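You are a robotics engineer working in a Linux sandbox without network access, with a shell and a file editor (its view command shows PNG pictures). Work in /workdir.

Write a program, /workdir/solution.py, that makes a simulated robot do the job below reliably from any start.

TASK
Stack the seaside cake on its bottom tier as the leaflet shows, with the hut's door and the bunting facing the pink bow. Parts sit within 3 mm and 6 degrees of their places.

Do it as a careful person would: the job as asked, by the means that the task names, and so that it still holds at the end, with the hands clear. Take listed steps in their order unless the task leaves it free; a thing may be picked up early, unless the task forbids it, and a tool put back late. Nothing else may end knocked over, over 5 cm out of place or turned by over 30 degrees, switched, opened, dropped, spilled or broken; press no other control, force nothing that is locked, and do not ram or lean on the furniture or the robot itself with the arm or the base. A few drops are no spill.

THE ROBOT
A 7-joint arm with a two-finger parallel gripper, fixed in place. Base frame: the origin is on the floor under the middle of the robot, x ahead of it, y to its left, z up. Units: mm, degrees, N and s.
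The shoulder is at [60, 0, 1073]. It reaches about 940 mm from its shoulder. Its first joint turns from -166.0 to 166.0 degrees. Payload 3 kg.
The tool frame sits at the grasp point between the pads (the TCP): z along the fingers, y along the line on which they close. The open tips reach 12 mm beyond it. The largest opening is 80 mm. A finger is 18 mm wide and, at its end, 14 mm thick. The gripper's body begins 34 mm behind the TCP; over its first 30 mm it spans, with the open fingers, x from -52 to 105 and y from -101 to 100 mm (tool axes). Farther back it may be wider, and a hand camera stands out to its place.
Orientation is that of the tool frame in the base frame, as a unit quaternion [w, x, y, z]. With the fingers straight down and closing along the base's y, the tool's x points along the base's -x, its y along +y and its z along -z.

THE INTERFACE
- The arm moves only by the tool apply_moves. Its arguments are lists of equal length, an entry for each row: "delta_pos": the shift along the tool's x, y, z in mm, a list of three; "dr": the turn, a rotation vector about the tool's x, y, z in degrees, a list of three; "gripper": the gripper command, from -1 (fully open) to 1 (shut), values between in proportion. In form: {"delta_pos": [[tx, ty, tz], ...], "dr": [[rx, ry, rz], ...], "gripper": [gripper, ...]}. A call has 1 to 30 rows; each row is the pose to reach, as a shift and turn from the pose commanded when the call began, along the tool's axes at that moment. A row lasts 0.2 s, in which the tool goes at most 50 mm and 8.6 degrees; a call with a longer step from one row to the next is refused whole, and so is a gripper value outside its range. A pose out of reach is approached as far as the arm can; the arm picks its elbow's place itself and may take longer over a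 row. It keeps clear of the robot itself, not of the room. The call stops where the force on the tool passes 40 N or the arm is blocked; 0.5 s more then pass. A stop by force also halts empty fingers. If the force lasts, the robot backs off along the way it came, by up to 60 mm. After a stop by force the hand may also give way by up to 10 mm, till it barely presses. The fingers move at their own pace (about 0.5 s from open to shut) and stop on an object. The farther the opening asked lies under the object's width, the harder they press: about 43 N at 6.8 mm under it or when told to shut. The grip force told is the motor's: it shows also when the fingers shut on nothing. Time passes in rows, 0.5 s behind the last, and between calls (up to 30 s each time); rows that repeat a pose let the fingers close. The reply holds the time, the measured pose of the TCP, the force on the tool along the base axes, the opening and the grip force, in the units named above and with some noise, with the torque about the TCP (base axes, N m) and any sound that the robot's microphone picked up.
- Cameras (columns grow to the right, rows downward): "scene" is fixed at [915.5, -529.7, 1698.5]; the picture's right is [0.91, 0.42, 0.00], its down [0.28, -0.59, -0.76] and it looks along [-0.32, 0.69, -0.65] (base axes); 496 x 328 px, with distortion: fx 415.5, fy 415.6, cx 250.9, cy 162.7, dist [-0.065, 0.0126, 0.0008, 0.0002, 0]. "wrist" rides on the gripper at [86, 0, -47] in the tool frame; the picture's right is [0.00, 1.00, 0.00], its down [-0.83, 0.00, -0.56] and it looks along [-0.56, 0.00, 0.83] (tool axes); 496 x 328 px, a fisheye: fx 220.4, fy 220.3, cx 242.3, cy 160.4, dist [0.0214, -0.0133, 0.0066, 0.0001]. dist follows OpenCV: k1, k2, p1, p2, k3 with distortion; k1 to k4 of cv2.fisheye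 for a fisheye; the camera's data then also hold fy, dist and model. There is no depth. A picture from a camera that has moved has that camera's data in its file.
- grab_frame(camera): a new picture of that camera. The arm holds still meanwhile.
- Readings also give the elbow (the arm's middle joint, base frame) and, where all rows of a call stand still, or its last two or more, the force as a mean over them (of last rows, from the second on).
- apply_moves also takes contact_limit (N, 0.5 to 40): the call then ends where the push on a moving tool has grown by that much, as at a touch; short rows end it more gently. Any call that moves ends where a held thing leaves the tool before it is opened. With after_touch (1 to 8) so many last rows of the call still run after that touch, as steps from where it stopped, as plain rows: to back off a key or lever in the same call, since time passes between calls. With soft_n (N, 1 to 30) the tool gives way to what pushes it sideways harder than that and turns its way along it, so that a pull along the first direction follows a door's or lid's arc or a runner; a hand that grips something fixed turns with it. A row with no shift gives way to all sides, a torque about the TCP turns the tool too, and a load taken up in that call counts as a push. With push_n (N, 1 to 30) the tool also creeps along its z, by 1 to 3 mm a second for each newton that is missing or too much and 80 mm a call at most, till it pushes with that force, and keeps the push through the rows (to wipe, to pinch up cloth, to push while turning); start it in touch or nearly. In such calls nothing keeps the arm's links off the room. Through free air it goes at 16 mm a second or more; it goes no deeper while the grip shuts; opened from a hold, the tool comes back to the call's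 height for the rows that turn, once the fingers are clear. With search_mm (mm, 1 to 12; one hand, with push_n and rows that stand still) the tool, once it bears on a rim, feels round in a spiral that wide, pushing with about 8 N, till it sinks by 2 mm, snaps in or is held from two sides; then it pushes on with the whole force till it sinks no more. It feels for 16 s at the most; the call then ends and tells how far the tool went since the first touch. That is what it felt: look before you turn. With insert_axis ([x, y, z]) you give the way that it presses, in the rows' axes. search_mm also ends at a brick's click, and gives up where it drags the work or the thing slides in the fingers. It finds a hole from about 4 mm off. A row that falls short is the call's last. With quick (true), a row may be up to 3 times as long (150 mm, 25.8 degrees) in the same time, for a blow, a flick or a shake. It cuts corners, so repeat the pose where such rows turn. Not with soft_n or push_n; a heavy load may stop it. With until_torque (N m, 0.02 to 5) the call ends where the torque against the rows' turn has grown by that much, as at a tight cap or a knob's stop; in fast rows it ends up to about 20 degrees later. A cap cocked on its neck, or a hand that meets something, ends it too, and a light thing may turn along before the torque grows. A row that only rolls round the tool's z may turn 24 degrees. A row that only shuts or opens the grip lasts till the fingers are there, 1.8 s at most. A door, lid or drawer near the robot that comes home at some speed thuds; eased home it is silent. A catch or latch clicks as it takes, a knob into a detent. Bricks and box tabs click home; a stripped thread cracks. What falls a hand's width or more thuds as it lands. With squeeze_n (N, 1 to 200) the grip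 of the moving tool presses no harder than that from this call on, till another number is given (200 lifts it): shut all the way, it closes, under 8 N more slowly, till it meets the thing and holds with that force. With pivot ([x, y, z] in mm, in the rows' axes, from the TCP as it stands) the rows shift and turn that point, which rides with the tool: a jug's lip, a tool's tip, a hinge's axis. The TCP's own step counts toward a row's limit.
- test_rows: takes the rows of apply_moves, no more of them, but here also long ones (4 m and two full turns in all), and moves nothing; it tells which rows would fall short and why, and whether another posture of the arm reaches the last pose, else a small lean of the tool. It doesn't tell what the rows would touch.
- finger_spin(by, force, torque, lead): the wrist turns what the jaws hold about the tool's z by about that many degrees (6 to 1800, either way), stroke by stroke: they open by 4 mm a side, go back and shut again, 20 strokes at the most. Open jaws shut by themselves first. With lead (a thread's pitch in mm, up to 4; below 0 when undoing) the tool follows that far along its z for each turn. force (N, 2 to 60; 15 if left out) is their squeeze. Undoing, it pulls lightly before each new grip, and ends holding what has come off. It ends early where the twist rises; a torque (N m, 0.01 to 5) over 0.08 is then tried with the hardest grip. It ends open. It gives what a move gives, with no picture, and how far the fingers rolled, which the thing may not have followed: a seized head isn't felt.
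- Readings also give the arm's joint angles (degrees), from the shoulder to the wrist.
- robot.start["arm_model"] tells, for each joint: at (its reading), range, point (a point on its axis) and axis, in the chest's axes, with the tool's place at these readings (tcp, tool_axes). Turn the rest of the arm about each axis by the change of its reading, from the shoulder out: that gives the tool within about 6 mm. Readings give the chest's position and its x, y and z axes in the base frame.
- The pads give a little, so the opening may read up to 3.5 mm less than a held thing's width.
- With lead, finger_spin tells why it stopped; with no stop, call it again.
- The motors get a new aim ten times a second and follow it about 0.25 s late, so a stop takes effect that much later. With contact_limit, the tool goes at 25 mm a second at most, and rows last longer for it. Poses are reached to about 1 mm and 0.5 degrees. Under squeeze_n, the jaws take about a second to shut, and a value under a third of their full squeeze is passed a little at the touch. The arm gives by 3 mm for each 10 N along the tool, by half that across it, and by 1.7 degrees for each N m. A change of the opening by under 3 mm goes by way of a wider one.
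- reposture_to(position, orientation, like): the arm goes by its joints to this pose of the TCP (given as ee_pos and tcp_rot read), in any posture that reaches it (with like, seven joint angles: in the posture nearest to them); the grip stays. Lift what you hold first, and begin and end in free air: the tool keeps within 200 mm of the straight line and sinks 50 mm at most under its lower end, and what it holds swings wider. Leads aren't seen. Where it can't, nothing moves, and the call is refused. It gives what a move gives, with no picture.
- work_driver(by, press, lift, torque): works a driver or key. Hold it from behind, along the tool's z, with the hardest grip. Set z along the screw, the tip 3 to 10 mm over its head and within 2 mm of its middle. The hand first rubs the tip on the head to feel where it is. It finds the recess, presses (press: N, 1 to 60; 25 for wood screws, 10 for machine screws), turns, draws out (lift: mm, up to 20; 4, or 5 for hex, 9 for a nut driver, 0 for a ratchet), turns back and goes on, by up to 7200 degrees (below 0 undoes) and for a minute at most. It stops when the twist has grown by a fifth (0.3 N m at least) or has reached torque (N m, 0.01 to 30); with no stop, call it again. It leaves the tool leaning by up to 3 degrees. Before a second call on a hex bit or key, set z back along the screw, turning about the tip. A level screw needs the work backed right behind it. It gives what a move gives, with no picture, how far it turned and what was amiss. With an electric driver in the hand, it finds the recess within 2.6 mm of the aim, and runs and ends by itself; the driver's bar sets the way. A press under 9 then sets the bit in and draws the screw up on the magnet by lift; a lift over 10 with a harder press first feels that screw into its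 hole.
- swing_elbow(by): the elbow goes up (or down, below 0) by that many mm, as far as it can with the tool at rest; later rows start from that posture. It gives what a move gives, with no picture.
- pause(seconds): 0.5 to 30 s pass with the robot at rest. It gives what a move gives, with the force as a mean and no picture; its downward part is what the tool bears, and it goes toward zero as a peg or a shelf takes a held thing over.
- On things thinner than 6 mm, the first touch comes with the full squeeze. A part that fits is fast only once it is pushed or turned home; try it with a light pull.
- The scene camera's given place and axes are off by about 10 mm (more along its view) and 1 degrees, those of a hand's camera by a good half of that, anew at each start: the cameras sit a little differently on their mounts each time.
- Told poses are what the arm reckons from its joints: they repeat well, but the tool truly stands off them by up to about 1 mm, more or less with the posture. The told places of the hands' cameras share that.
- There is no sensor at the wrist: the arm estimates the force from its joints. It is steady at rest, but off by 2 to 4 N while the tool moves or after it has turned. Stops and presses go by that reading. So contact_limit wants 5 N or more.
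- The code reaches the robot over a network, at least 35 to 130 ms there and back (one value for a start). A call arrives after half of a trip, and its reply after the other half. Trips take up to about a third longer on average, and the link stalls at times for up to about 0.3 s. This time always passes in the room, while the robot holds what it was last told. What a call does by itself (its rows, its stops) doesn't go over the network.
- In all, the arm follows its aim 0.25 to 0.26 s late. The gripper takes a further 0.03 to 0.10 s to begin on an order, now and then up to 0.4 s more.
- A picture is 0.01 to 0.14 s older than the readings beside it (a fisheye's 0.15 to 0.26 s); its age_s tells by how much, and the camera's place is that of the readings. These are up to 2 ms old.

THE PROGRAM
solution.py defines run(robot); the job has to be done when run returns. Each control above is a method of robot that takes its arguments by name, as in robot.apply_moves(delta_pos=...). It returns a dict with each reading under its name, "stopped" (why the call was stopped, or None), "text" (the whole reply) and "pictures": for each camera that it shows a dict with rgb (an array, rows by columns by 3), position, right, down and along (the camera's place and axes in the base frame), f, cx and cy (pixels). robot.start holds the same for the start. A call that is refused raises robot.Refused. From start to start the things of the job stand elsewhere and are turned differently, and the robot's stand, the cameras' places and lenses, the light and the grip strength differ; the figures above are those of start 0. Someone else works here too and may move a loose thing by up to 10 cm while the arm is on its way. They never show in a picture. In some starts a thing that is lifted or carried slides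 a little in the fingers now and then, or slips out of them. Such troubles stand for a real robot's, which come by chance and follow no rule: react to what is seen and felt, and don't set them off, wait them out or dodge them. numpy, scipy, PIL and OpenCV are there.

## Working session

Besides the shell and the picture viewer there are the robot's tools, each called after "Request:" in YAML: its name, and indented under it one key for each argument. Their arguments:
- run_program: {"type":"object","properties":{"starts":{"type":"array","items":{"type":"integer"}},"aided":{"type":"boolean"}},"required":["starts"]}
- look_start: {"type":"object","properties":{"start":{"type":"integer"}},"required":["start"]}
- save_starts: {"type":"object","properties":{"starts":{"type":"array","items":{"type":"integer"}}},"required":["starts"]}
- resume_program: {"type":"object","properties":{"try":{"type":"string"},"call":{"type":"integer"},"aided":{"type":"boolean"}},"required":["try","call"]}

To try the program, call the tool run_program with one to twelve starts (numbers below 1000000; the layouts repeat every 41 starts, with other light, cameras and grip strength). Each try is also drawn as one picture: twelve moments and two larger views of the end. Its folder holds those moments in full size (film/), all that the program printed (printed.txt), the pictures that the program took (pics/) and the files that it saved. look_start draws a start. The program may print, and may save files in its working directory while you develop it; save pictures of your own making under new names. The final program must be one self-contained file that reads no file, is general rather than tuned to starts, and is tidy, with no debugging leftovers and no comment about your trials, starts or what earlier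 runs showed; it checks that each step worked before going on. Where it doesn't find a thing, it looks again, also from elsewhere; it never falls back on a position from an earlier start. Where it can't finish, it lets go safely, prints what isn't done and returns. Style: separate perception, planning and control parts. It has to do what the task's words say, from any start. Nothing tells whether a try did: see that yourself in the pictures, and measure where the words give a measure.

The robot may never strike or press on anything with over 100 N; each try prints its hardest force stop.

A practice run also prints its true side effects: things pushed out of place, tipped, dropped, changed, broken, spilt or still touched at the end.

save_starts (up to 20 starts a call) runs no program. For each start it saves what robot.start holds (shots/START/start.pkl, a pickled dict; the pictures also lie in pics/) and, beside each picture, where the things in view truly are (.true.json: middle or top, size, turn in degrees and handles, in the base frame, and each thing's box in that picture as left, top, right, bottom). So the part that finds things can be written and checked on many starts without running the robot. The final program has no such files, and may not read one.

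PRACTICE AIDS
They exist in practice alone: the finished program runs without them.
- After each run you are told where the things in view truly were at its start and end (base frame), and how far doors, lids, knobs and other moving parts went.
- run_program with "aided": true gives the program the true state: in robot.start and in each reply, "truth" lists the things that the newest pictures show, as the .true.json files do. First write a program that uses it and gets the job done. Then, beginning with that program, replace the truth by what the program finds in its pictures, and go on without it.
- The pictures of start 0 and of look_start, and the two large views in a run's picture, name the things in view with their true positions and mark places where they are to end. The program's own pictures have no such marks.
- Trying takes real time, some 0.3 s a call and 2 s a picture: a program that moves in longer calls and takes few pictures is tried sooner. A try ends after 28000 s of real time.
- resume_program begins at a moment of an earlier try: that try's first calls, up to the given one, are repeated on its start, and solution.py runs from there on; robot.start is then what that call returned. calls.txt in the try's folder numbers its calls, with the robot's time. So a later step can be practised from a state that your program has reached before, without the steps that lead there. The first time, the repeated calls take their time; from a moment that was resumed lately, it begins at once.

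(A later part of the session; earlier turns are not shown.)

```bash
cd /workdir; cat src/e_search.py
```

```text
def tier_from_holes(view):
    """The bottom tier's pose, but for quarter turns, from its four holes round a fifth; None if it isn't shown."""
    grey = view.tones[..., 0]
    dark = (grey < 0.68 * cv2.morphologyEx(grey, cv2.MORPH_CLOSE, np.ones((35, 35)))) & (view.usable > 0)
    _, _, stats, middles = cv2.connectedComponentsWithStats(dark.astype(np.uint8))
    width, height, area = stats[:, 2:].T
    spots = view.on_plane(middles[(area >= 4) & (area < 900) & (area > 0.45 * width * height)], view.eye[2] - 1)
    spots = (spots - view.eye) @ (1, 1j, 0)
    spread, found = np.hypot(*PILLAR_HOLES[0]), []
    for centre, corner in itertools.permutations(spots, 2):
        arm = corner - centre
        if 100 < spread / abs(arm) < 650 and 0 <= np.angle(arm) < 1.7:
            gaps = np.abs(centre + arm * 1j ** np.arange(4)[:, None] - spots)
            if gaps.min(1).max() < 0.15 * abs(arm):
                corners = spots[gaps.argmin(1)]
                centre, arm = corners.mean(), np.mean(corners / 1j ** np.arange(4))
                top = view.eye + np.array([centre.real, centre.imag, -1]) * spread / abs(arm)
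                pose = shift(*top - TIER_TOP * Z) @ turn(Z, np.angle(arm, deg=True) - 45)
                pose = fit(TIER.shape, pose, [view], (5, 5, 10, 2, 2, 3), blurs=(2.5, 1.5, 1, 0.7))
                found.append((edge_support(TIER.shape, pose, [view]), pose))
    support, pose = max(found, key=lambda pair: pair[0], default=(0, None))
    return pose if support > 0.45 else None


def tier_front(views, pose):
    """The tier's pose turned by quarters so that the ball's hole and the pink bow are where they belong."""
    def signs(turned):
        hole = carry(turned, np.vstack([[*BALL_HOLE, TIER_TOP], circle(7, (*BALL_HOLE, TIER_TOP), 8)]))
        bow, total = carry(turned, box(range(-20, 21, 4), (-93,), range(10, 31, 4))), 0
        for view in views:
            if view.sees(hole, []).all():
                grey = view.tones[view.index(view.project(hole))][:, 0]
                total += 1 - grey[0] / np.median(grey[1:])
            seen = bow[view.sees(bow, [(TIER.shape, turned)])]
            total += np.sum(view.colours()[view.index(view.project(seen))][:, COLOUR_INDEX["pink"]] > -1) / len(bow)
        return total

    return max((pose @ turn(Z, angle) for angle in (0, 90, 180, 270)), key=signs)


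def calibrate(views, sightings):
    """Finds the camera's true seat from sightings of the tier; returns the tier's pose and the scatter in pixels."""
    holes = np.array([(x, y, TIER_TOP) for x, y in [(0, 0), *PILLAR_HOLES]])
    first = shift(*sightings[0][:3, 3]) @ turn(Z, heading(sightings[0][:3, 0]))
    pixels = [view.project(carry(nearest_turn(pose, first, 90), holes)) for view, pose in zip(views, sightings)]

    def tier_at(state):
        return first @ shift(*state[6:9]) @ turn(Z, state[9])

    def misses(state):
        points = carry(tier_at(state), holes)
        rows = [view.project(points, view.told @ nudge(state[:6])) - seen for view, seen in zip(views, pixels)]
        return np.r_[np.ravel(rows), 0.3 * state[:6] / (6, 6, 10, 0.6, 0.6, 0.6)]

    result = least_squares(misses, np.zeros(10), loss="soft_l1", f_scale=0.5)
    views[0].optics.correction = nudge(result.x[:6])
    return tier_at(result.x), result.fun[:-6].std()


def colour_cast(views, sightings):
    """The hue that the white icing has in the pictures."""
    icing = [view.chroma[view.index(view.project(carry(pose, circle(25, TIER_TOP * Z))))]
             for view, pose in zip(views, sightings)]
    return np.median(np.vstack(icing), axis=0)


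def table_outline(views, tier):
    """The outline of the table top that the tier stands on."""
    ticks = np.arange(-1200, 1201, 15)
    places = box(ticks, ticks, (0,)) + tier[:3, 3]
    votes = np.zeros(len(places))
    for view in views:
        pixels = view.index(view.project(places))
        votes += (view.colours()[pixels][:, COLOUR_INDEX["table"]] > -0.5) * view.usable[pixels]
    mask = cv2.morphologyEx((votes > 0).astype(np.uint8).reshape(len(ticks), -1), cv2.MORPH_OPEN, np.ones((3, 3)))
    labels = cv2.connectedComponents(mask)[1].ravel()
    around = labels[(labels > 0) & (np.linalg.norm(places - tier[:3, 3], axis=1) < 250)]
    return ConvexHull(places[labels == np.bincount(around).argmax(), :2])


class Evidence:
    """How much better each colour would explain each pixel of a view than the table and the known things do."""

    def __init__(self, view, screens, table, outline):
        self.view = view
        height, width = view.usable.shape
        self.rays = view.rays(box(np.arange(0.5, height, 2), np.arange(0.5, width, 2), (0,))[:, 1::-1])
        depths, colours = view.cast_rays(self.rays, screens)
        bare = np.isinf(depths)
        self.depths = np.where(bare, (table - view.eye[2]) / np.minimum(self.rays[:, 2], -0.01), depths)
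        spots = view.eye + self.rays * self.depths[:, None]
        edge = (spots[:, :2] @ outline.equations[:, :2].T + outline.equations[:, 2]).max(1)
        colours[bare & (edge < -5)] = COLOUR_INDEX["table"]
        colours, trust = (np.kron(a.reshape(height // 2, -1), np.ones((2, 2), a.dtype))
                          for a in (colours, np.where(bare, 1, 0.6)))
        logs = view.colours()
        pale = logs[..., [COLOUR_INDEX[name] for name in ("white", "table", "foam", "wood")]].max(-1)
        known = np.where(colours < 0, pale, np.take_along_axis(logs, colours[..., None], -1)[..., 0])
        gains = (logs - known[..., None]) * view.usable[..., None]
        self.gains = np.where(gains > 0, gains * trust[..., None], gains * (colours >= 0)[..., None])

    def rate(self, shape, poses, count):
        """For each pose: the gain over the shape's silhouette, the gain left over just round it, and its size."""
        points, colours = carry(poses, shape.skin[:count]), shape.skin_colours[:count]
        distances = np.linalg.norm(points - self.view.eye, axis=-1)
        normals = shape.skin_normals[:count] @ np.swapaxes(poses[:, :3, :3], 1, 2)
        pixels, middles = self.view.project(points), self.view.project(carry(poses, shape.centre[None]))
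        rows, columns = self.view.index(pixels)
        shown = distances < self.depths[rows // 2 * (self.gains.shape[1] // 2) + columns // 2] + 8
        areas = np.maximum(np.sum(normals * (self.view.eye - points), -1) / distances, 0) * (400 / distances) ** 2
        areas *= shown * self.view.usable[rows, columns]
        inner = self.gains[rows, columns, colours]
        outer = self.gains[(*self.view.index(middles + 1.3 * (pixels - middles)), colours)]
        beyond = 1.3 ** 2 * np.maximum(outer, 0) - np.maximum(inner, 0)
        return np.mean(areas * inner, 1), np.mean(areas * beyond, 1), areas.mean(1)

    def spots(self, colour, heights, random):
        """Places at these heights over what is known, drawn where that colour is unexplained."""
        gains = cv2.blur(self.gains[::2, ::2, colour], (2, 2)).ravel()
        chances = np.maximum(gains - 1, 0) ** 2 * (self.rays[:, 2] < -0.25) + 1e-9
        picks = random.choice(len(chances), len(heights), p=chances / chances.sum())
        return self.view.eye + self.rays[picks] * (self.depths[picks] + heights / self.rays[picks, 2])[:, None]


def likeness(shape, poses, evidence, count=400):
    """For each pose, how much of the views the shape explains there, and how well its colours agree."""
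    gains, beyond, sizes = np.sum([each.rate(shape, poses, count) for each in evidence], axis=0)
    gains = gains - np.maximum(beyond, 0)
    return gains, gains / (sizes + 0.03)


def dropped(shape, poses, relief, sunk=0.0):
    """The poses, each raised or lowered until the shape rests on what is under it, or has sunk that far into it."""
    points = carry(poses, np.vstack([shape.corners[::len(shape.corners) // 60 + 1], shape.skin[:60]]))
    floors = points[..., 2].min(1, keepdims=True)
    gaps = relief.gaps(points) + np.maximum(floors + sunk - points[..., 2], 0)
    poses = poses.copy()
    poses[:, 2, 3] -= np.minimum(gaps.min(1), floors[:, 0] - relief.table)
    return poses


def guesses(shape, up, evidence, count, random):
    """Poses with that side up, each of which puts some vivid point of the shape on a pixel of its colour."""
    rest = swing(up, Z)
    upper = shape.skin_normals @ up > -0.3
    vivid = upper & (shape.skin_colours != COLOUR_INDEX["white"])
    picks = random.choice(np.flatnonzero(vivid if vivid.mean() > 0.1 else upper), count)
    poses = nudges(np.outer(random.uniform(0, 360, count), np.r_[0, 0, 0, Z])) @ rest
    anchors = np.einsum("nij,nj->ni", poses[:, :3, :3], shape.skin[picks])
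    heights = anchors[:, 2] - carry(rest, shape.corners)[:, 2].min()
    sources = random.integers(len(evidence), size=count)
    for source, colour in set(zip(sources, shape.skin_colours[picks])):
        these = (sources == source) & (shape.skin_colours[picks] == colour)
        poses[these, :3, 3] = evidence[source].spots(colour, heights[these], random) - anchors[these]
    return poses


def climb(shape, poses, evidence, relief, sunk, random):
    """Slides and turns resting poses at random, keeping what explains the views better; the best come first."""
    for scale, count in zip(np.geomspace(1, 0.1, 9), np.geomspace(100, 400, 9).astype(int)):
        steps = random.normal(0, scale, (len(poses), 12, 6)) * (shape.radius / 4, shape.radius / 4, 0, 0, 0, 25)
        steps[:, 0] = 0
        middles = nudges(np.c_[carry(poses, shape.centre[None])[:, 0], np.zeros((len(poses), 3))])[:, None]
        trials = middles @ nudges(steps.reshape(-1, 6)).reshape(-1, 12, 4, 4) @ inverse(middles) @ poses[:, None]
        trials = dropped(shape, trials.reshape(-1, 4, 4), relief, sunk)
        gains = likeness(shape, trials, evidence, count)[0].reshape(-1, 12)
        poses = trials.reshape(-1, 12, 4, 4)[np.arange(len(poses)), gains.argmax(1)]
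        poses = poses[np.argsort(-gains.max(1))[:max(3, len(poses) * 3 // 4)]]
    return poses


def search(kind, evidence, relief):
    """Resting poses at which the kind's colours best explain the views."""
    random, shape, found = np.random.default_rng(0), kind.shape, []
    rests = [([Z], 0), ([Z], kind.peg), (kind.lying, 0)] if kind.peg else [([Z], 0)]
    for ups, sunk in rests:
        starts = []
        for up in ups:
            poses = dropped(shape, guesses(shape, up, evidence, 1500 // min(len(ups), 5), random), relief, sunk)
            starts.extend(poses[np.argsort(-likeness(shape, poses, evidence, 80)[0])[:max(16 // len(ups), 5)]])
        if starts:
            found.extend(climb(shape, np.array(starts), evidence, relief, sunk, random)[:3])
    return found


def best_turn(shape, pose, views, screens, turns):
    """The pose turned about its own z so that the marks on the shape match best."""
    return max((pose @ turn(Z, angle) for angle in turns),
               key=lambda turned: edge_support(shape, turned, views, screens, drawn_only=True))


class Scene:
    """What is known of the table and the things on it."""

    def __init__(self, tier_pose, outline):
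        self.tier = Thing(TIER, tier_pose)
        self.table, self.outline = tier_pose[2, 3], outline
        self.things = [self.tier]

    def all(self, kind):
        return [thing for thing in self.things if thing.kind is kind]

    def present(self, *without):
        return [thing for thing in self.things if thing.pose is not None and thing not in without]

    def screens(self, *without):
        return [(thing.kind.shape, thing.pose) for thing in self.present(*without)]

    def relief(self, *without):
        return Relief(self.table, self.present(*without))

    def support(self, thing, views, pose=None):
        return edge_support(thing.kind.shape, thing.pose if pose is None else pose, views, self.screens(thing))

    def fitted(self, thing, views, freedom, pose=None, **options):
        pose = thing.pose if pose is None else pose
        return fit(thing.kind.shape, pose, views, freedom, self.screens(thing), **options)

    def refined(self, thing, views, pose):
        """The pose fitted as closely as the way in which the thing rests allows."""
        kind = thing.kind
        stands = angle_between(pose[:3, 2], Z) < 1 and abs(pose[2, 3] - self.table) < 1.5
        if stands:
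            pose = shift(*pose[:2, 3], self.table) @ turn(Z, heading(pose[:3, 0]))
        reach, tilt = max(5, kind.shape.radius / 12), 0.05 if stands else kind.wobble
        freedom = (reach, reach, 0.05 if stands else 1.5, tilt, tilt, 10)
        pose = self.fitted(thing, views, freedom, pose, blurs=(6, 4, 2.5, 1.5, 1, 0.7))
        if kind in (PLATE, TOP_TIER):
            pose = best_turn(kind.shape, pose, views, self.screens(thing), np.arange(0, kind.period, 3.75))
            pose = self.fitted(thing, views, freedom, pose, blurs=(2.5, 1.5, 1, 0.7))
        return pose

    def sockets(self, thing):
        """The poses at which the blocks could hold the thing."""
        places = [block.pose @ local for block in self.present() for kind, local in block.kind.sockets if kind is thing.kind]
        return [place for place in places
                if all(np.linalg.norm(other.pose[:3, 3] - place[:3, 3]) > 10 for other in self.present(thing))]

    def locate(self, thing, views):
        """Looks for the thing in the views and tells whether it was found; if so, it is given its new pose."""
        shape, screens = thing.kind.shape, self.screens(thing)
        evidence = [Evidence(view, screens, self.table, self.outline) for view in views]
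        known = [] if thing.pose is None else [thing.pose]
        for source in (lambda: self.sockets(thing), lambda: known + search(thing.kind, evidence, self.relief(thing))):
            rough = np.array(source()).reshape(-1, 4, 4)
            best = np.argsort(-likeness(shape, rough, evidence)[0])[:4] if len(rough) else []
            found = []
            for pose in (self.refined(thing, views, rough[i]) for i in best):
                (gain,), (agreement,) = likeness(shape, pose[None], evidence)
                support = self.support(thing, views, pose)
                if support > 0.42 and agreement > 0.3:
                    found.append((gain * (0.5 + support), pose))
            if found:
                thing.pose = max(found, key=lambda pair: pair[0])[1]
                return True
        return False

    def gone_from(self, thing, views):
        """Whether one of the views plainly shows that the thing is no longer where it was."""
        shape = thing.kind.shape
        points, colours = carry(thing.pose, shape.skin[:150]), np.unique(shape.skin_colours)
        for view in views:
            facing = np.sum(shape.skin_normals[:150] @ thing.pose[:3, :3].T * unit(view.eye - points), axis=1) > 0.5
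            seen = facing & view.sees(points, self.screens(thing))
            near = np.linalg.norm(thing.middle - view.eye) < (260 if thing.kind is ARCH else 650)
            if near and seen.sum() > 0.6 * facing.sum():
                logs = view.colours()[view.index(view.project(points[seen]))]
                if np.mean(logs[:, colours].max(1) > -1.2) < 0.4:
                    return True
        return False
```

```bash
cd /workdir; cat src/f_plan.py src/g_arm.py
```

```text
# ----------------------------------------------------------------------------
# Planning: postures, clearance, routes and grasps
# ----------------------------------------------------------------------------

class Kinematics:
    """The arm's joints as the robot describes them; works on stacks of postures."""

    def __init__(self, start):
        model = start["arm_model"]
        chest = shift(*start["chest position"])
        chest[:3, :3] = np.array(start["chest axes"]).T
        self.zero = np.array(model["at"])
        self.low, self.high = np.array(model["range"]).T + [[10], [-10]]
        self.low[3:6], self.high[4] = (42, -110, 12), 110  # no stretched elbow, no straight or flipped wrist
        self.points = carry(chest, np.array(model["point"]))
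        self.axes = unit(np.array(model["axis"]) @ chest[:3, :3].T)
        tool = shift(*model["tcp"])
        tool[:3, :3] = Rotation.from_matrix(np.array(model["tool_axes"]).T).as_matrix()
        self.tool = chest @ tool
        self.shoulder = self.points[0]

    def forward(self, joints):
        """Tool poses, and a point on each joint's axis and that axis."""
        count = len(joints)
        rot, pos = np.tile(np.eye(3), (count, 1, 1)), np.zeros((count, 3))
        points, axes = np.empty((count, 7, 3)), np.empty((count, 7, 3))
        angles = np.radians(joints - self.zero)[:, :, None, None]
        for i, (point, axis) in enumerate(zip(self.points, self.axes)):
            points[:, i], axes[:, i] = rot @ point + pos, rot @ axis
            cross = np.cross(np.eye(3), axis)
            rot = rot @ (np.eye(3) + np.sin(angles[:, i]) * cross + (1 - np.cos(angles[:, i])) * cross @ cross)
            pos = points[:, i] - rot @ point
        links = np.tile(np.eye(4), (count, 1, 1))
        links[:, :3, :3], links[:, :3, 3] = rot, pos
        return links @ self.tool, points, axes

    def _first_guess(self, poses):
        joints = np.tile([0.0, 15, 0, 95, 0, 70, 0], (len(poses), 1))
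        joints[:, 0] = heading((poses[:, :3, 3] - 200 * poses[:, :3, 2] - self.shoulder).T)
        across = np.einsum("nij,ni->jn", self.forward(joints)[0][:, :3, :3], poses[:, :3, 0])
        joints[:, 6] = heading(across)
        return joints

    def solve(self, poses, seeds=None):
        """Postures with the elbow up (or near the seeds), and how many degrees each has to spare."""
        joints = self._first_guess(poses) if seeds is None else np.array(seeds, float)
        free, busy = [0, 1, 3, 4, 5, 6], np.arange(len(poses))
        for _ in range(30):
            tools, points, axes = self.forward(joints[busy])
            turns = Rotation.from_matrix(poses[busy, :3, :3] @ np.swapaxes(tools[:, :3, :3], 1, 2)).as_rotvec()
            misses = np.c_[(poses[busy, :3, 3] - tools[:, :3, 3]) / 300, turns]
            slopes = np.concatenate([np.cross(axes, tools[:, None, :3, 3] - points) / 300, axes], -1)[:, free]
            steps = np.linalg.solve(slopes @ np.swapaxes(slopes, 1, 2) + 1e-3 * np.eye(6), slopes @ misses[..., None])
            steps = np.degrees(steps[..., 0])
            joints[np.ix_(busy, free)] += steps / np.maximum(1, np.abs(steps).max(1, keepdims=True) / 20)
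            joints[:, 3] = np.maximum(joints[:, 3], self.low[3] - 8)
            busy = busy[np.abs(misses).max(1) > 1e-4]
            if not len(busy):
                break
        if seeds is None:
            middle = (self.low[6] + self.high[6]) / 2
            joints[:, 6] = middle + wrap(joints[:, 6] - middle)
        spare = np.minimum(joints - self.low, self.high - joints).min(1)
        spare[busy] = -90
        return joints, spare


def lattice(xs, ys, zs, step):
    """Points on the faces of a box."""
    ticks = [np.linspace(low, high, int(np.ceil((high - low) / step)) + 1) for low, high in (xs, ys, zs)]
    points = box(*ticks)
    return points[((points == points.min(0)) | (points == points.max(0))).any(1)]


HAND_POINTS = np.vstack([lattice((-52, 45), (-101, 101), (-100, -34), 12), lattice((45, 110), (-30, 30), (-80, -34), 12),
                         lattice((-64, -52), (-35, 35), (-115, -64), 12)]
                        + [circle(55, (0, 0, z), 24) for z in range(-290, -100, 15)])
FINGER_POINTS = np.vstack([lattice((-9, 9), (0, 14), (-8, 12), 5), lattice((-10, 10), (14, 28), (-21, -14), 7),
                           lattice((-12, 12), (14, 42), (-34, -27), 7)])
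ARM_RADIUS = 70.0
MAST = np.array([-135.0, 175.0])  # the robot's own camera mast


def finger_points(opening):
    one = FINGER_POINTS + Y * opening / 2
    return np.vstack([one, one * (1, -1, 1)])


class Relief:
    """How high the table and the things on it reach, over a grid round the robot."""
    CELL, CELLS = 2.0, 1200

    def __init__(self, table, things):
        self.table, self.heights = table, np.full((self.CELLS, self.CELLS), table, np.float32)
        self._grown = {}
        for thing in things:
            for solid in thing.kind.shape.solids:
                self._add(solid, thing.pose)

    def _cells(self, points):
        return np.clip(np.rint(points[..., :2] / self.CELL).astype(int) + self.CELLS // 2, 0, self.CELLS - 1)

    def _add(self, solid, pose):
        cells = self._cells(carry(pose, solid.corners))
        window = tuple(slice(max(low - 1, 0), min(high + 2, self.CELLS)) for low, high in zip(cells.min(0), cells.max(0)))
        places = (np.moveaxis(np.mgrid[window], 0, -1) - self.CELLS // 2) * self.CELL
        planes = solid.planes @ inverse(pose)
        rise = np.where(np.abs(planes[:, 2]) < 1e-4, 1e-4, planes[:, 2])
        levels = -(places @ planes[:, :2].T + planes[:, 3] - 1.0) / rise
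        top, bottom = levels[..., rise > 0].min(-1), levels[..., rise < 0].max(-1)
        self.heights[window] = np.maximum(self.heights[window], np.where(top > bottom, top - 1.0, 0))

    def gaps(self, points, around=0.0):
        """How far the points are above all that stands within a distance of them."""
        if around not in self._grown:
            size = 2 * round(around / self.CELL) + 1
            shape = cv2.MORPH_ELLIPSE if around < 30 else cv2.MORPH_RECT
            self._grown[around] = cv2.dilate(self.heights, cv2.getStructuringElement(shape, (size, size)))
        cells = self._cells(points)
        return points[..., 2] - self._grown[around][cells[..., 0], cells[..., 1]]


@dataclass(eq=False)
class Seat:
    """A place for a part on a base: the turn after which it fits again, and whether it is a close fit."""
    kind: Kind
    base: Thing
    local: np.ndarray
    period: float
    snug: bool = True
    filled: Thing = None

    @property
    def pose(self):
        return self.base.pose @ self.local

    def poses(self):
        return np.array([self.pose @ turn(Z, angle) for angle in np.arange(0, 360, self.period)])


def recipe(scene):
    """The leaflet's places, in the order of its steps."""
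    tier, (plate,), (top,) = scene.tier, scene.all(PLATE), scene.all(TOP_TIER)
    places = [(HUT, tier, shift(z=TIER_TOP - HUT.peg)), (BALL, tier, shift(*BALL_HOLE, TIER_TOP - BALL.peg)),
              *[(PILLAR, tier, shift(x, y, TIER_TOP - PILLAR.peg)) for x, y in PILLAR_HOLES],
              (PLATE, tier, shift(z=148.3)), (TOP_TIER, plate, shift(z=13.5)), (ARCH, top, shift(z=62.2 - ARCH.peg))]
    return [Seat(kind, base, local, kind.period) for kind, base, local in places]


def resting_places(scene, thing):
    """Where a part can be stood up for a while: on a free spot of the table, or in a free hole of the tier."""
    kind, relief = thing.kind, scene.relief(thing)
    ticks = np.arange(-420, 421, 60)
    spots = box(ticks, ticks, (0,)) + scene.tier.pose[:3, 3]
    edge = (spots[:, :2] @ scene.outline.equations[:, :2].T + scene.outline.equations[:, 2]).max(1)
    spots = spots[(edge < -100) & (relief.gaps(spots, kind.shape.radius + 15) > -3)]
    spots = spots[np.argsort(np.linalg.norm(spots, axis=1))[:16]]
    on_table = [Seat(kind, scene.tier, inverse(scene.tier.pose) @ shift(*spot), 30, snug=False) for spot in spots]
    holes = [shift(x, y, TIER_TOP - kind.peg + 3 * (kind is BALL)) for x, y in PILLAR_HOLES if kind in (HUT, BALL)]
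    free = [hole for hole in holes if relief.gaps((scene.tier.pose @ hole)[:3, 3], 20) > -kind.peg - 3]
    return [Seat(kind, scene.tier, hole, 15, snug=False) for hole in free], on_table


class Planner:
    APPROACH = 70.0

    def __init__(self, start):
        self.kinematics = Kinematics(start)

    def clear(self, joints, relief, opening, margin, load=None):
        """Which postures keep the hand, its load and the forearm a margin away from everything."""
        tools, points, _ = self.kinematics.forward(joints)
        forearm = np.linspace(points[:, 3], points[:, 4], 8, axis=1)
        free = relief.gaps(forearm, ARM_RADIUS).min(1) > ARM_RADIUS + margin
        for body, room in ((forearm, 90), (carry(tools, HAND_POINTS[::12]), 115 + margin)):
            free &= np.linalg.norm(body[..., :2] - MAST, axis=-1).min(1) > room
        checks = [(finger_points(opening), margin / 2 if margin < 20 else margin), (HAND_POINTS, margin)]
        for body, room in checks + ([] if load is None else [(load, margin)]):
            free[free] = relief.gaps(carry(tools[free], body), max(room, 4)).min(1, initial=np.inf) > room
        return free

    def rate(self, poses, relief, opening, moves=()):
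        """A cost for working at each pose (infinite where it can't be done), and the postures.

        moves: pairs of a motion in the base frame and one in the tool's that must be possible from there too.
        """
        joints, spare = self.kinematics.solve(poses)
        costs = np.zeros(len(poses))
        for before, after in [(np.eye(4), np.eye(4)), *moves]:
            live = np.flatnonzero(spare > 0)
            if len(live):
                moved, left = self.kinematics.solve(before @ poses[live] @ after, joints[live])
                spare[live] = np.where(self.clear(moved, relief, opening, 4), np.minimum(spare[live], left), -90)
        live = np.flatnonzero(spare > 0)
        for margin in (8, 14):
            costs[live] += 1.5 * ~self.clear(joints[live], relief, opening, margin)
        return np.where(spare > 0, costs + np.maximum(0, 20 - spare) / 8, np.inf), joints

    def viewpoint(self, poses, costs, relief):
        """The cheapest of these poses that is in reach and in free air, or None."""
        joints, spare = self.kinematics.solve(poses)
        costs = np.where((spare > 3) & self.clear(joints, relief, 80, 24), costs, np.inf)
        return poses[costs.argmin()] if np.isfinite(costs.min()) else None

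    def close_view(self, mount, target, wish, relief, screens):
        """A pose from which the camera has a clear sight of the target, near a wished (azimuth, lean, distance)."""
        changes = box(range(-60, 61, 12), range(-24, 25, 12), (0, 40, 90, 160))
        poses = np.array([tool_pose((0, 0, 0), azimuth, lean) for azimuth, lean, _ in changes + wish])
        cameras, distances = poses @ mount, changes[:, 2:] + wish[2]
        eyes = target - distances * cameras[:, :3, 2]
        poses[:, :3, 3] = eyes - cameras[:, :3, 3]
        hidden = np.mean([screens.gaps(np.linspace(target, eyes, 30)[3:], room).min(0) < 0 for room in (4, 16)], 0)
        return self.viewpoint(poses, np.abs(changes) @ (1 / 12, 1 / 12, 1 / 40) + 6 * hidden, relief)

    def placings(self, holds, seats, relief, width):
        """For each hold (the tool's pose in the part's frame): the least cost of seating it, the seat and the pose."""
        kind = seats[0].kind
        options = [(seat, pose) for seat in seats for pose in seat.poses()]
        tools = np.array([pose for _, pose in options])[None] @ holds[:, None]
        moves = [(np.eye(4), shift(z=-45)), (shift(z=kind.peg + 30), np.eye(4))]
        if kind is PLATE:
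            moves += [(seats[0].pose @ turn(Z, angle) @ inverse(seats[0].pose), np.eye(4)) for angle in (-45, 45)]
        costs = self.rate(tools.reshape(-1, 4, 4), relief, width + 10, moves)[0].reshape(len(holds), -1)
        if seats[0].snug:
            costs -= [np.linalg.norm(pose[:3, 3] - self.kinematics.shoulder) / 30 for _, pose in options]
        return [(row.min(), *options[row.argmin()]) for row in costs]

    def grasp(self, thing, seats, relief, most_lean):
        """The best grip that serves both to take the thing and to seat it, or None."""
        kind, spin = thing.kind, np.eye(4)
        if kind in (BALL, PILLAR) and thing.tilt > 3:
            spin = turn(Z, heading(thing.pose[2, :2]))
        grips = [Grip(spin @ grip.pose, grip.width, grip.cost) for grip in kind.grips
                 if angle_between(grip.pose[:3, 2], -Z) <= most_lean]
        tools = np.array([thing.pose @ grip.pose for grip in grips])
        costs = np.array([grip.cost for grip in grips]) + 20 * np.abs(tools[:, 2, 1])
        costs[(tools[:, 2, 2] > -0.6) | (np.abs(tools[:, 2, 1]) > 0.25)] = np.inf
        moves = [(np.eye(4), shift(z=-self.APPROACH)), (shift(z=45), np.eye(4))]
        for width in {grip.width for grip in grips}:
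            these = np.flatnonzero(np.isfinite(costs) & [grip.width == width for grip in grips])
            if len(these):
                costs[these] += self.rate(tools[these], relief, width + 20, moves)[0]
        order = [i for i in np.argsort(costs) if np.isfinite(costs[i])]
        batch = max(2, 600 // sum(len(seat.poses()) for seat in seats))
        for first in range(0, len(order), batch):
            these = order[first:first + batch]
            rated = self.placings(np.array([grips[i].pose for i in these]), seats, relief, grips[these[0]].width)
            totals = costs[these] + [cost for cost, _, _ in rated]
            if np.isfinite(totals.min()):
                return grips[these[totals.argmin()]]
        return None

    def route(self, start, goal, relief, opening, load=None):
        """Postures from start to goal that rise as far as is needed to pass over things; None if there is no way."""
        ends = [self._exits(joints, relief, opening, load) for joints in (start, goal)]
        pairs = sorted(itertools.product(*ends), key=lambda pair: pair[0][0] + pair[1][0])
        for (_, first), (_, second) in pairs:
            middle = self._between(first, second)
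            if self.clear(middle, relief, opening, 20, load).all():
                return np.vstack([self._between(start, first), middle[1:], self._between(second, goal)[1:]])
        return None

    def _exits(self, joints, relief, opening, load):
        """Postures in free air above a posture, each with its distance."""
        tool = self.kinematics.forward(joints[None])[0][0]
        inwards = unit((self.kinematics.shoulder - tool[:3, 3]) * (1, 1, 0))
        offsets = [rise * (Z + pull * inwards) for rise in (0, 25, 50, 80, 120, 170, 230, 300) for pull in (0, 0.3, 0.8)]
        offsets = np.unique(offsets, axis=0)
        raised, spare = self.kinematics.solve(np.array([shift(*offset) @ tool for offset in offsets]),
                                              np.tile(joints, (len(offsets), 1)))
        usable = (spare > min(0, spare[np.argmin(offsets[:, 2])]) - 4) & self.clear(raised, relief, opening, 20, load)
        return [(np.linalg.norm(offset), posture) for offset, posture in zip(offsets[usable], raised[usable])
                if not offset[:2].any() or self.clear(self._between(joints, posture)[1:], relief, opening, 8, load).all()]

    def _between(self, start, goal):
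        """Postures along a straight way of the joints, some 20 mm or 4 degrees of the tool apart."""
        tools = self.kinematics.forward(np.linspace(start, goal, 9))[0]
        steps = np.array([difference(a, b) for a, b in zip(tools, tools[1:])])
        longest = max(np.linalg.norm(steps[:, :3], axis=1).max() / 22, np.linalg.norm(steps[:, 3:], axis=1).max() / 4)
        return np.linspace(start, goal, int(np.ceil(8 * longest - 0.01)) + 1)


# ----------------------------------------------------------------------------
# Control: the arm and its gripper
# ----------------------------------------------------------------------------

class Setback(Exception):
    """A step did not work; it may be tried again after a new look."""


class Arm:
    """Sends absolute poses as rows, and keeps track of the pose that the robot was last told."""
    ROWS, WIDEST, SQUEEZE = 30, 80.0, 20.0

    def __init__(self, robot):
        self.robot, self.reading = robot, robot.start
        self.aim, self.asked_opening = self.pose, self.WIDEST

    @property
    def pose(self):
        w, *vector = self.reading["tcp_rot"]
        pose = shift(*self.reading["ee_pos"])
        pose[:3, :3] = Rotation.from_quat([*vector, w]).as_matrix()
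        return pose

    @property
    def joints(self):
        return np.array(self.reading["joint angles"], float)

    @property
    def opening(self):
        return self.reading["gripper_width"]

    def follow(self, poses, **options):
        """Runs through the poses, a row each; tells whether it got to the end."""
        for first in range(0, len(poses), self.ROWS):
            chunk = poses[first:first + self.ROWS]
            rows = np.array([difference(self.aim, pose) for pose in chunk])
            self.reading = self.robot.apply_moves(
                delta_pos=rows[:, :3].tolist(), dr=rows[:, 3:].tolist(),
                gripper=[1 - 2 * self.asked_opening / self.WIDEST] * len(rows), **options)
            cut_short = self.reading["stopped"] or any("out of reach" in key for key in self.reading)
            self.aim = self.pose if cut_short or "push_n" in options else chunk[-1]
            if cut_short:
                return False
        return True

    def slide(self, target, step=20.0, settle=0, **options):
        """Moves in a straight line, by so many mm a row, and rests there for some rows."""
        way = difference(self.aim, target)
        count = int(max(np.linalg.norm(way[:3]) / step, np.linalg.norm(way[3:]) / min(8, step))) + 1
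        return self.follow([self.aim @ nudge(way * k / count) for k in range(1, count + 1)] + [target] * settle, **options)

    def take_posture(self, target, joints):
        """Goes to the pose in the posture nearest to these joints; tells whether it is there."""
        x, y, z, w = Rotation.from_matrix(target[:3, :3]).as_quat()
        try:
            self.reading = self.robot.reposture_to(position=target[:3, 3].tolist(), orientation=[w, x, y, z],
                                                   like=joints.tolist())
        except self.robot.Refused:
            pass
        there = np.abs(difference(self.pose, target)).max() < 4
        self.aim = target if there else self.pose
        return there

    def line_up(self, target, point, tolerance):
        """Hops on the spot until a point that rides with the tool is level with where the target puts it."""
        wanted, slips = carry(target, point[None])[0], []
        for _ in range(7):
            aim = shift(*-np.mean(slips, axis=0)) @ target if slips else target
            if not self.follow([shift(z=3) @ aim, aim, aim]):
                return False
            reached = carry(self.pose, point[None])[0]
            if np.linalg.norm((reached - wanted)[:2]) < tolerance:
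                break
            slips.append((reached - carry(aim, point[None])[0]) * (1, 1, 0))
        return True

    def press(self, depth, force):
        """Goes straight down, by this depth at most, until it meets the force; tells whether it met it."""
        top = self.aim
        if self.slide(shift(z=-depth) @ top, 2, contact_limit=force):
            return False
        self.aim = shift(z=self.pose[2, 3] - top[2, 3]) @ top
        return True

    def set_jaws(self, opening):
        self.asked_opening = min(opening, self.WIDEST)
        self.follow([self.aim] * (2 if opening else 5), squeeze_n=self.SQUEEZE)

    def picture(self):
        return self.robot.grab_frame(camera="wrist")["pictures"]["wrist"]
```

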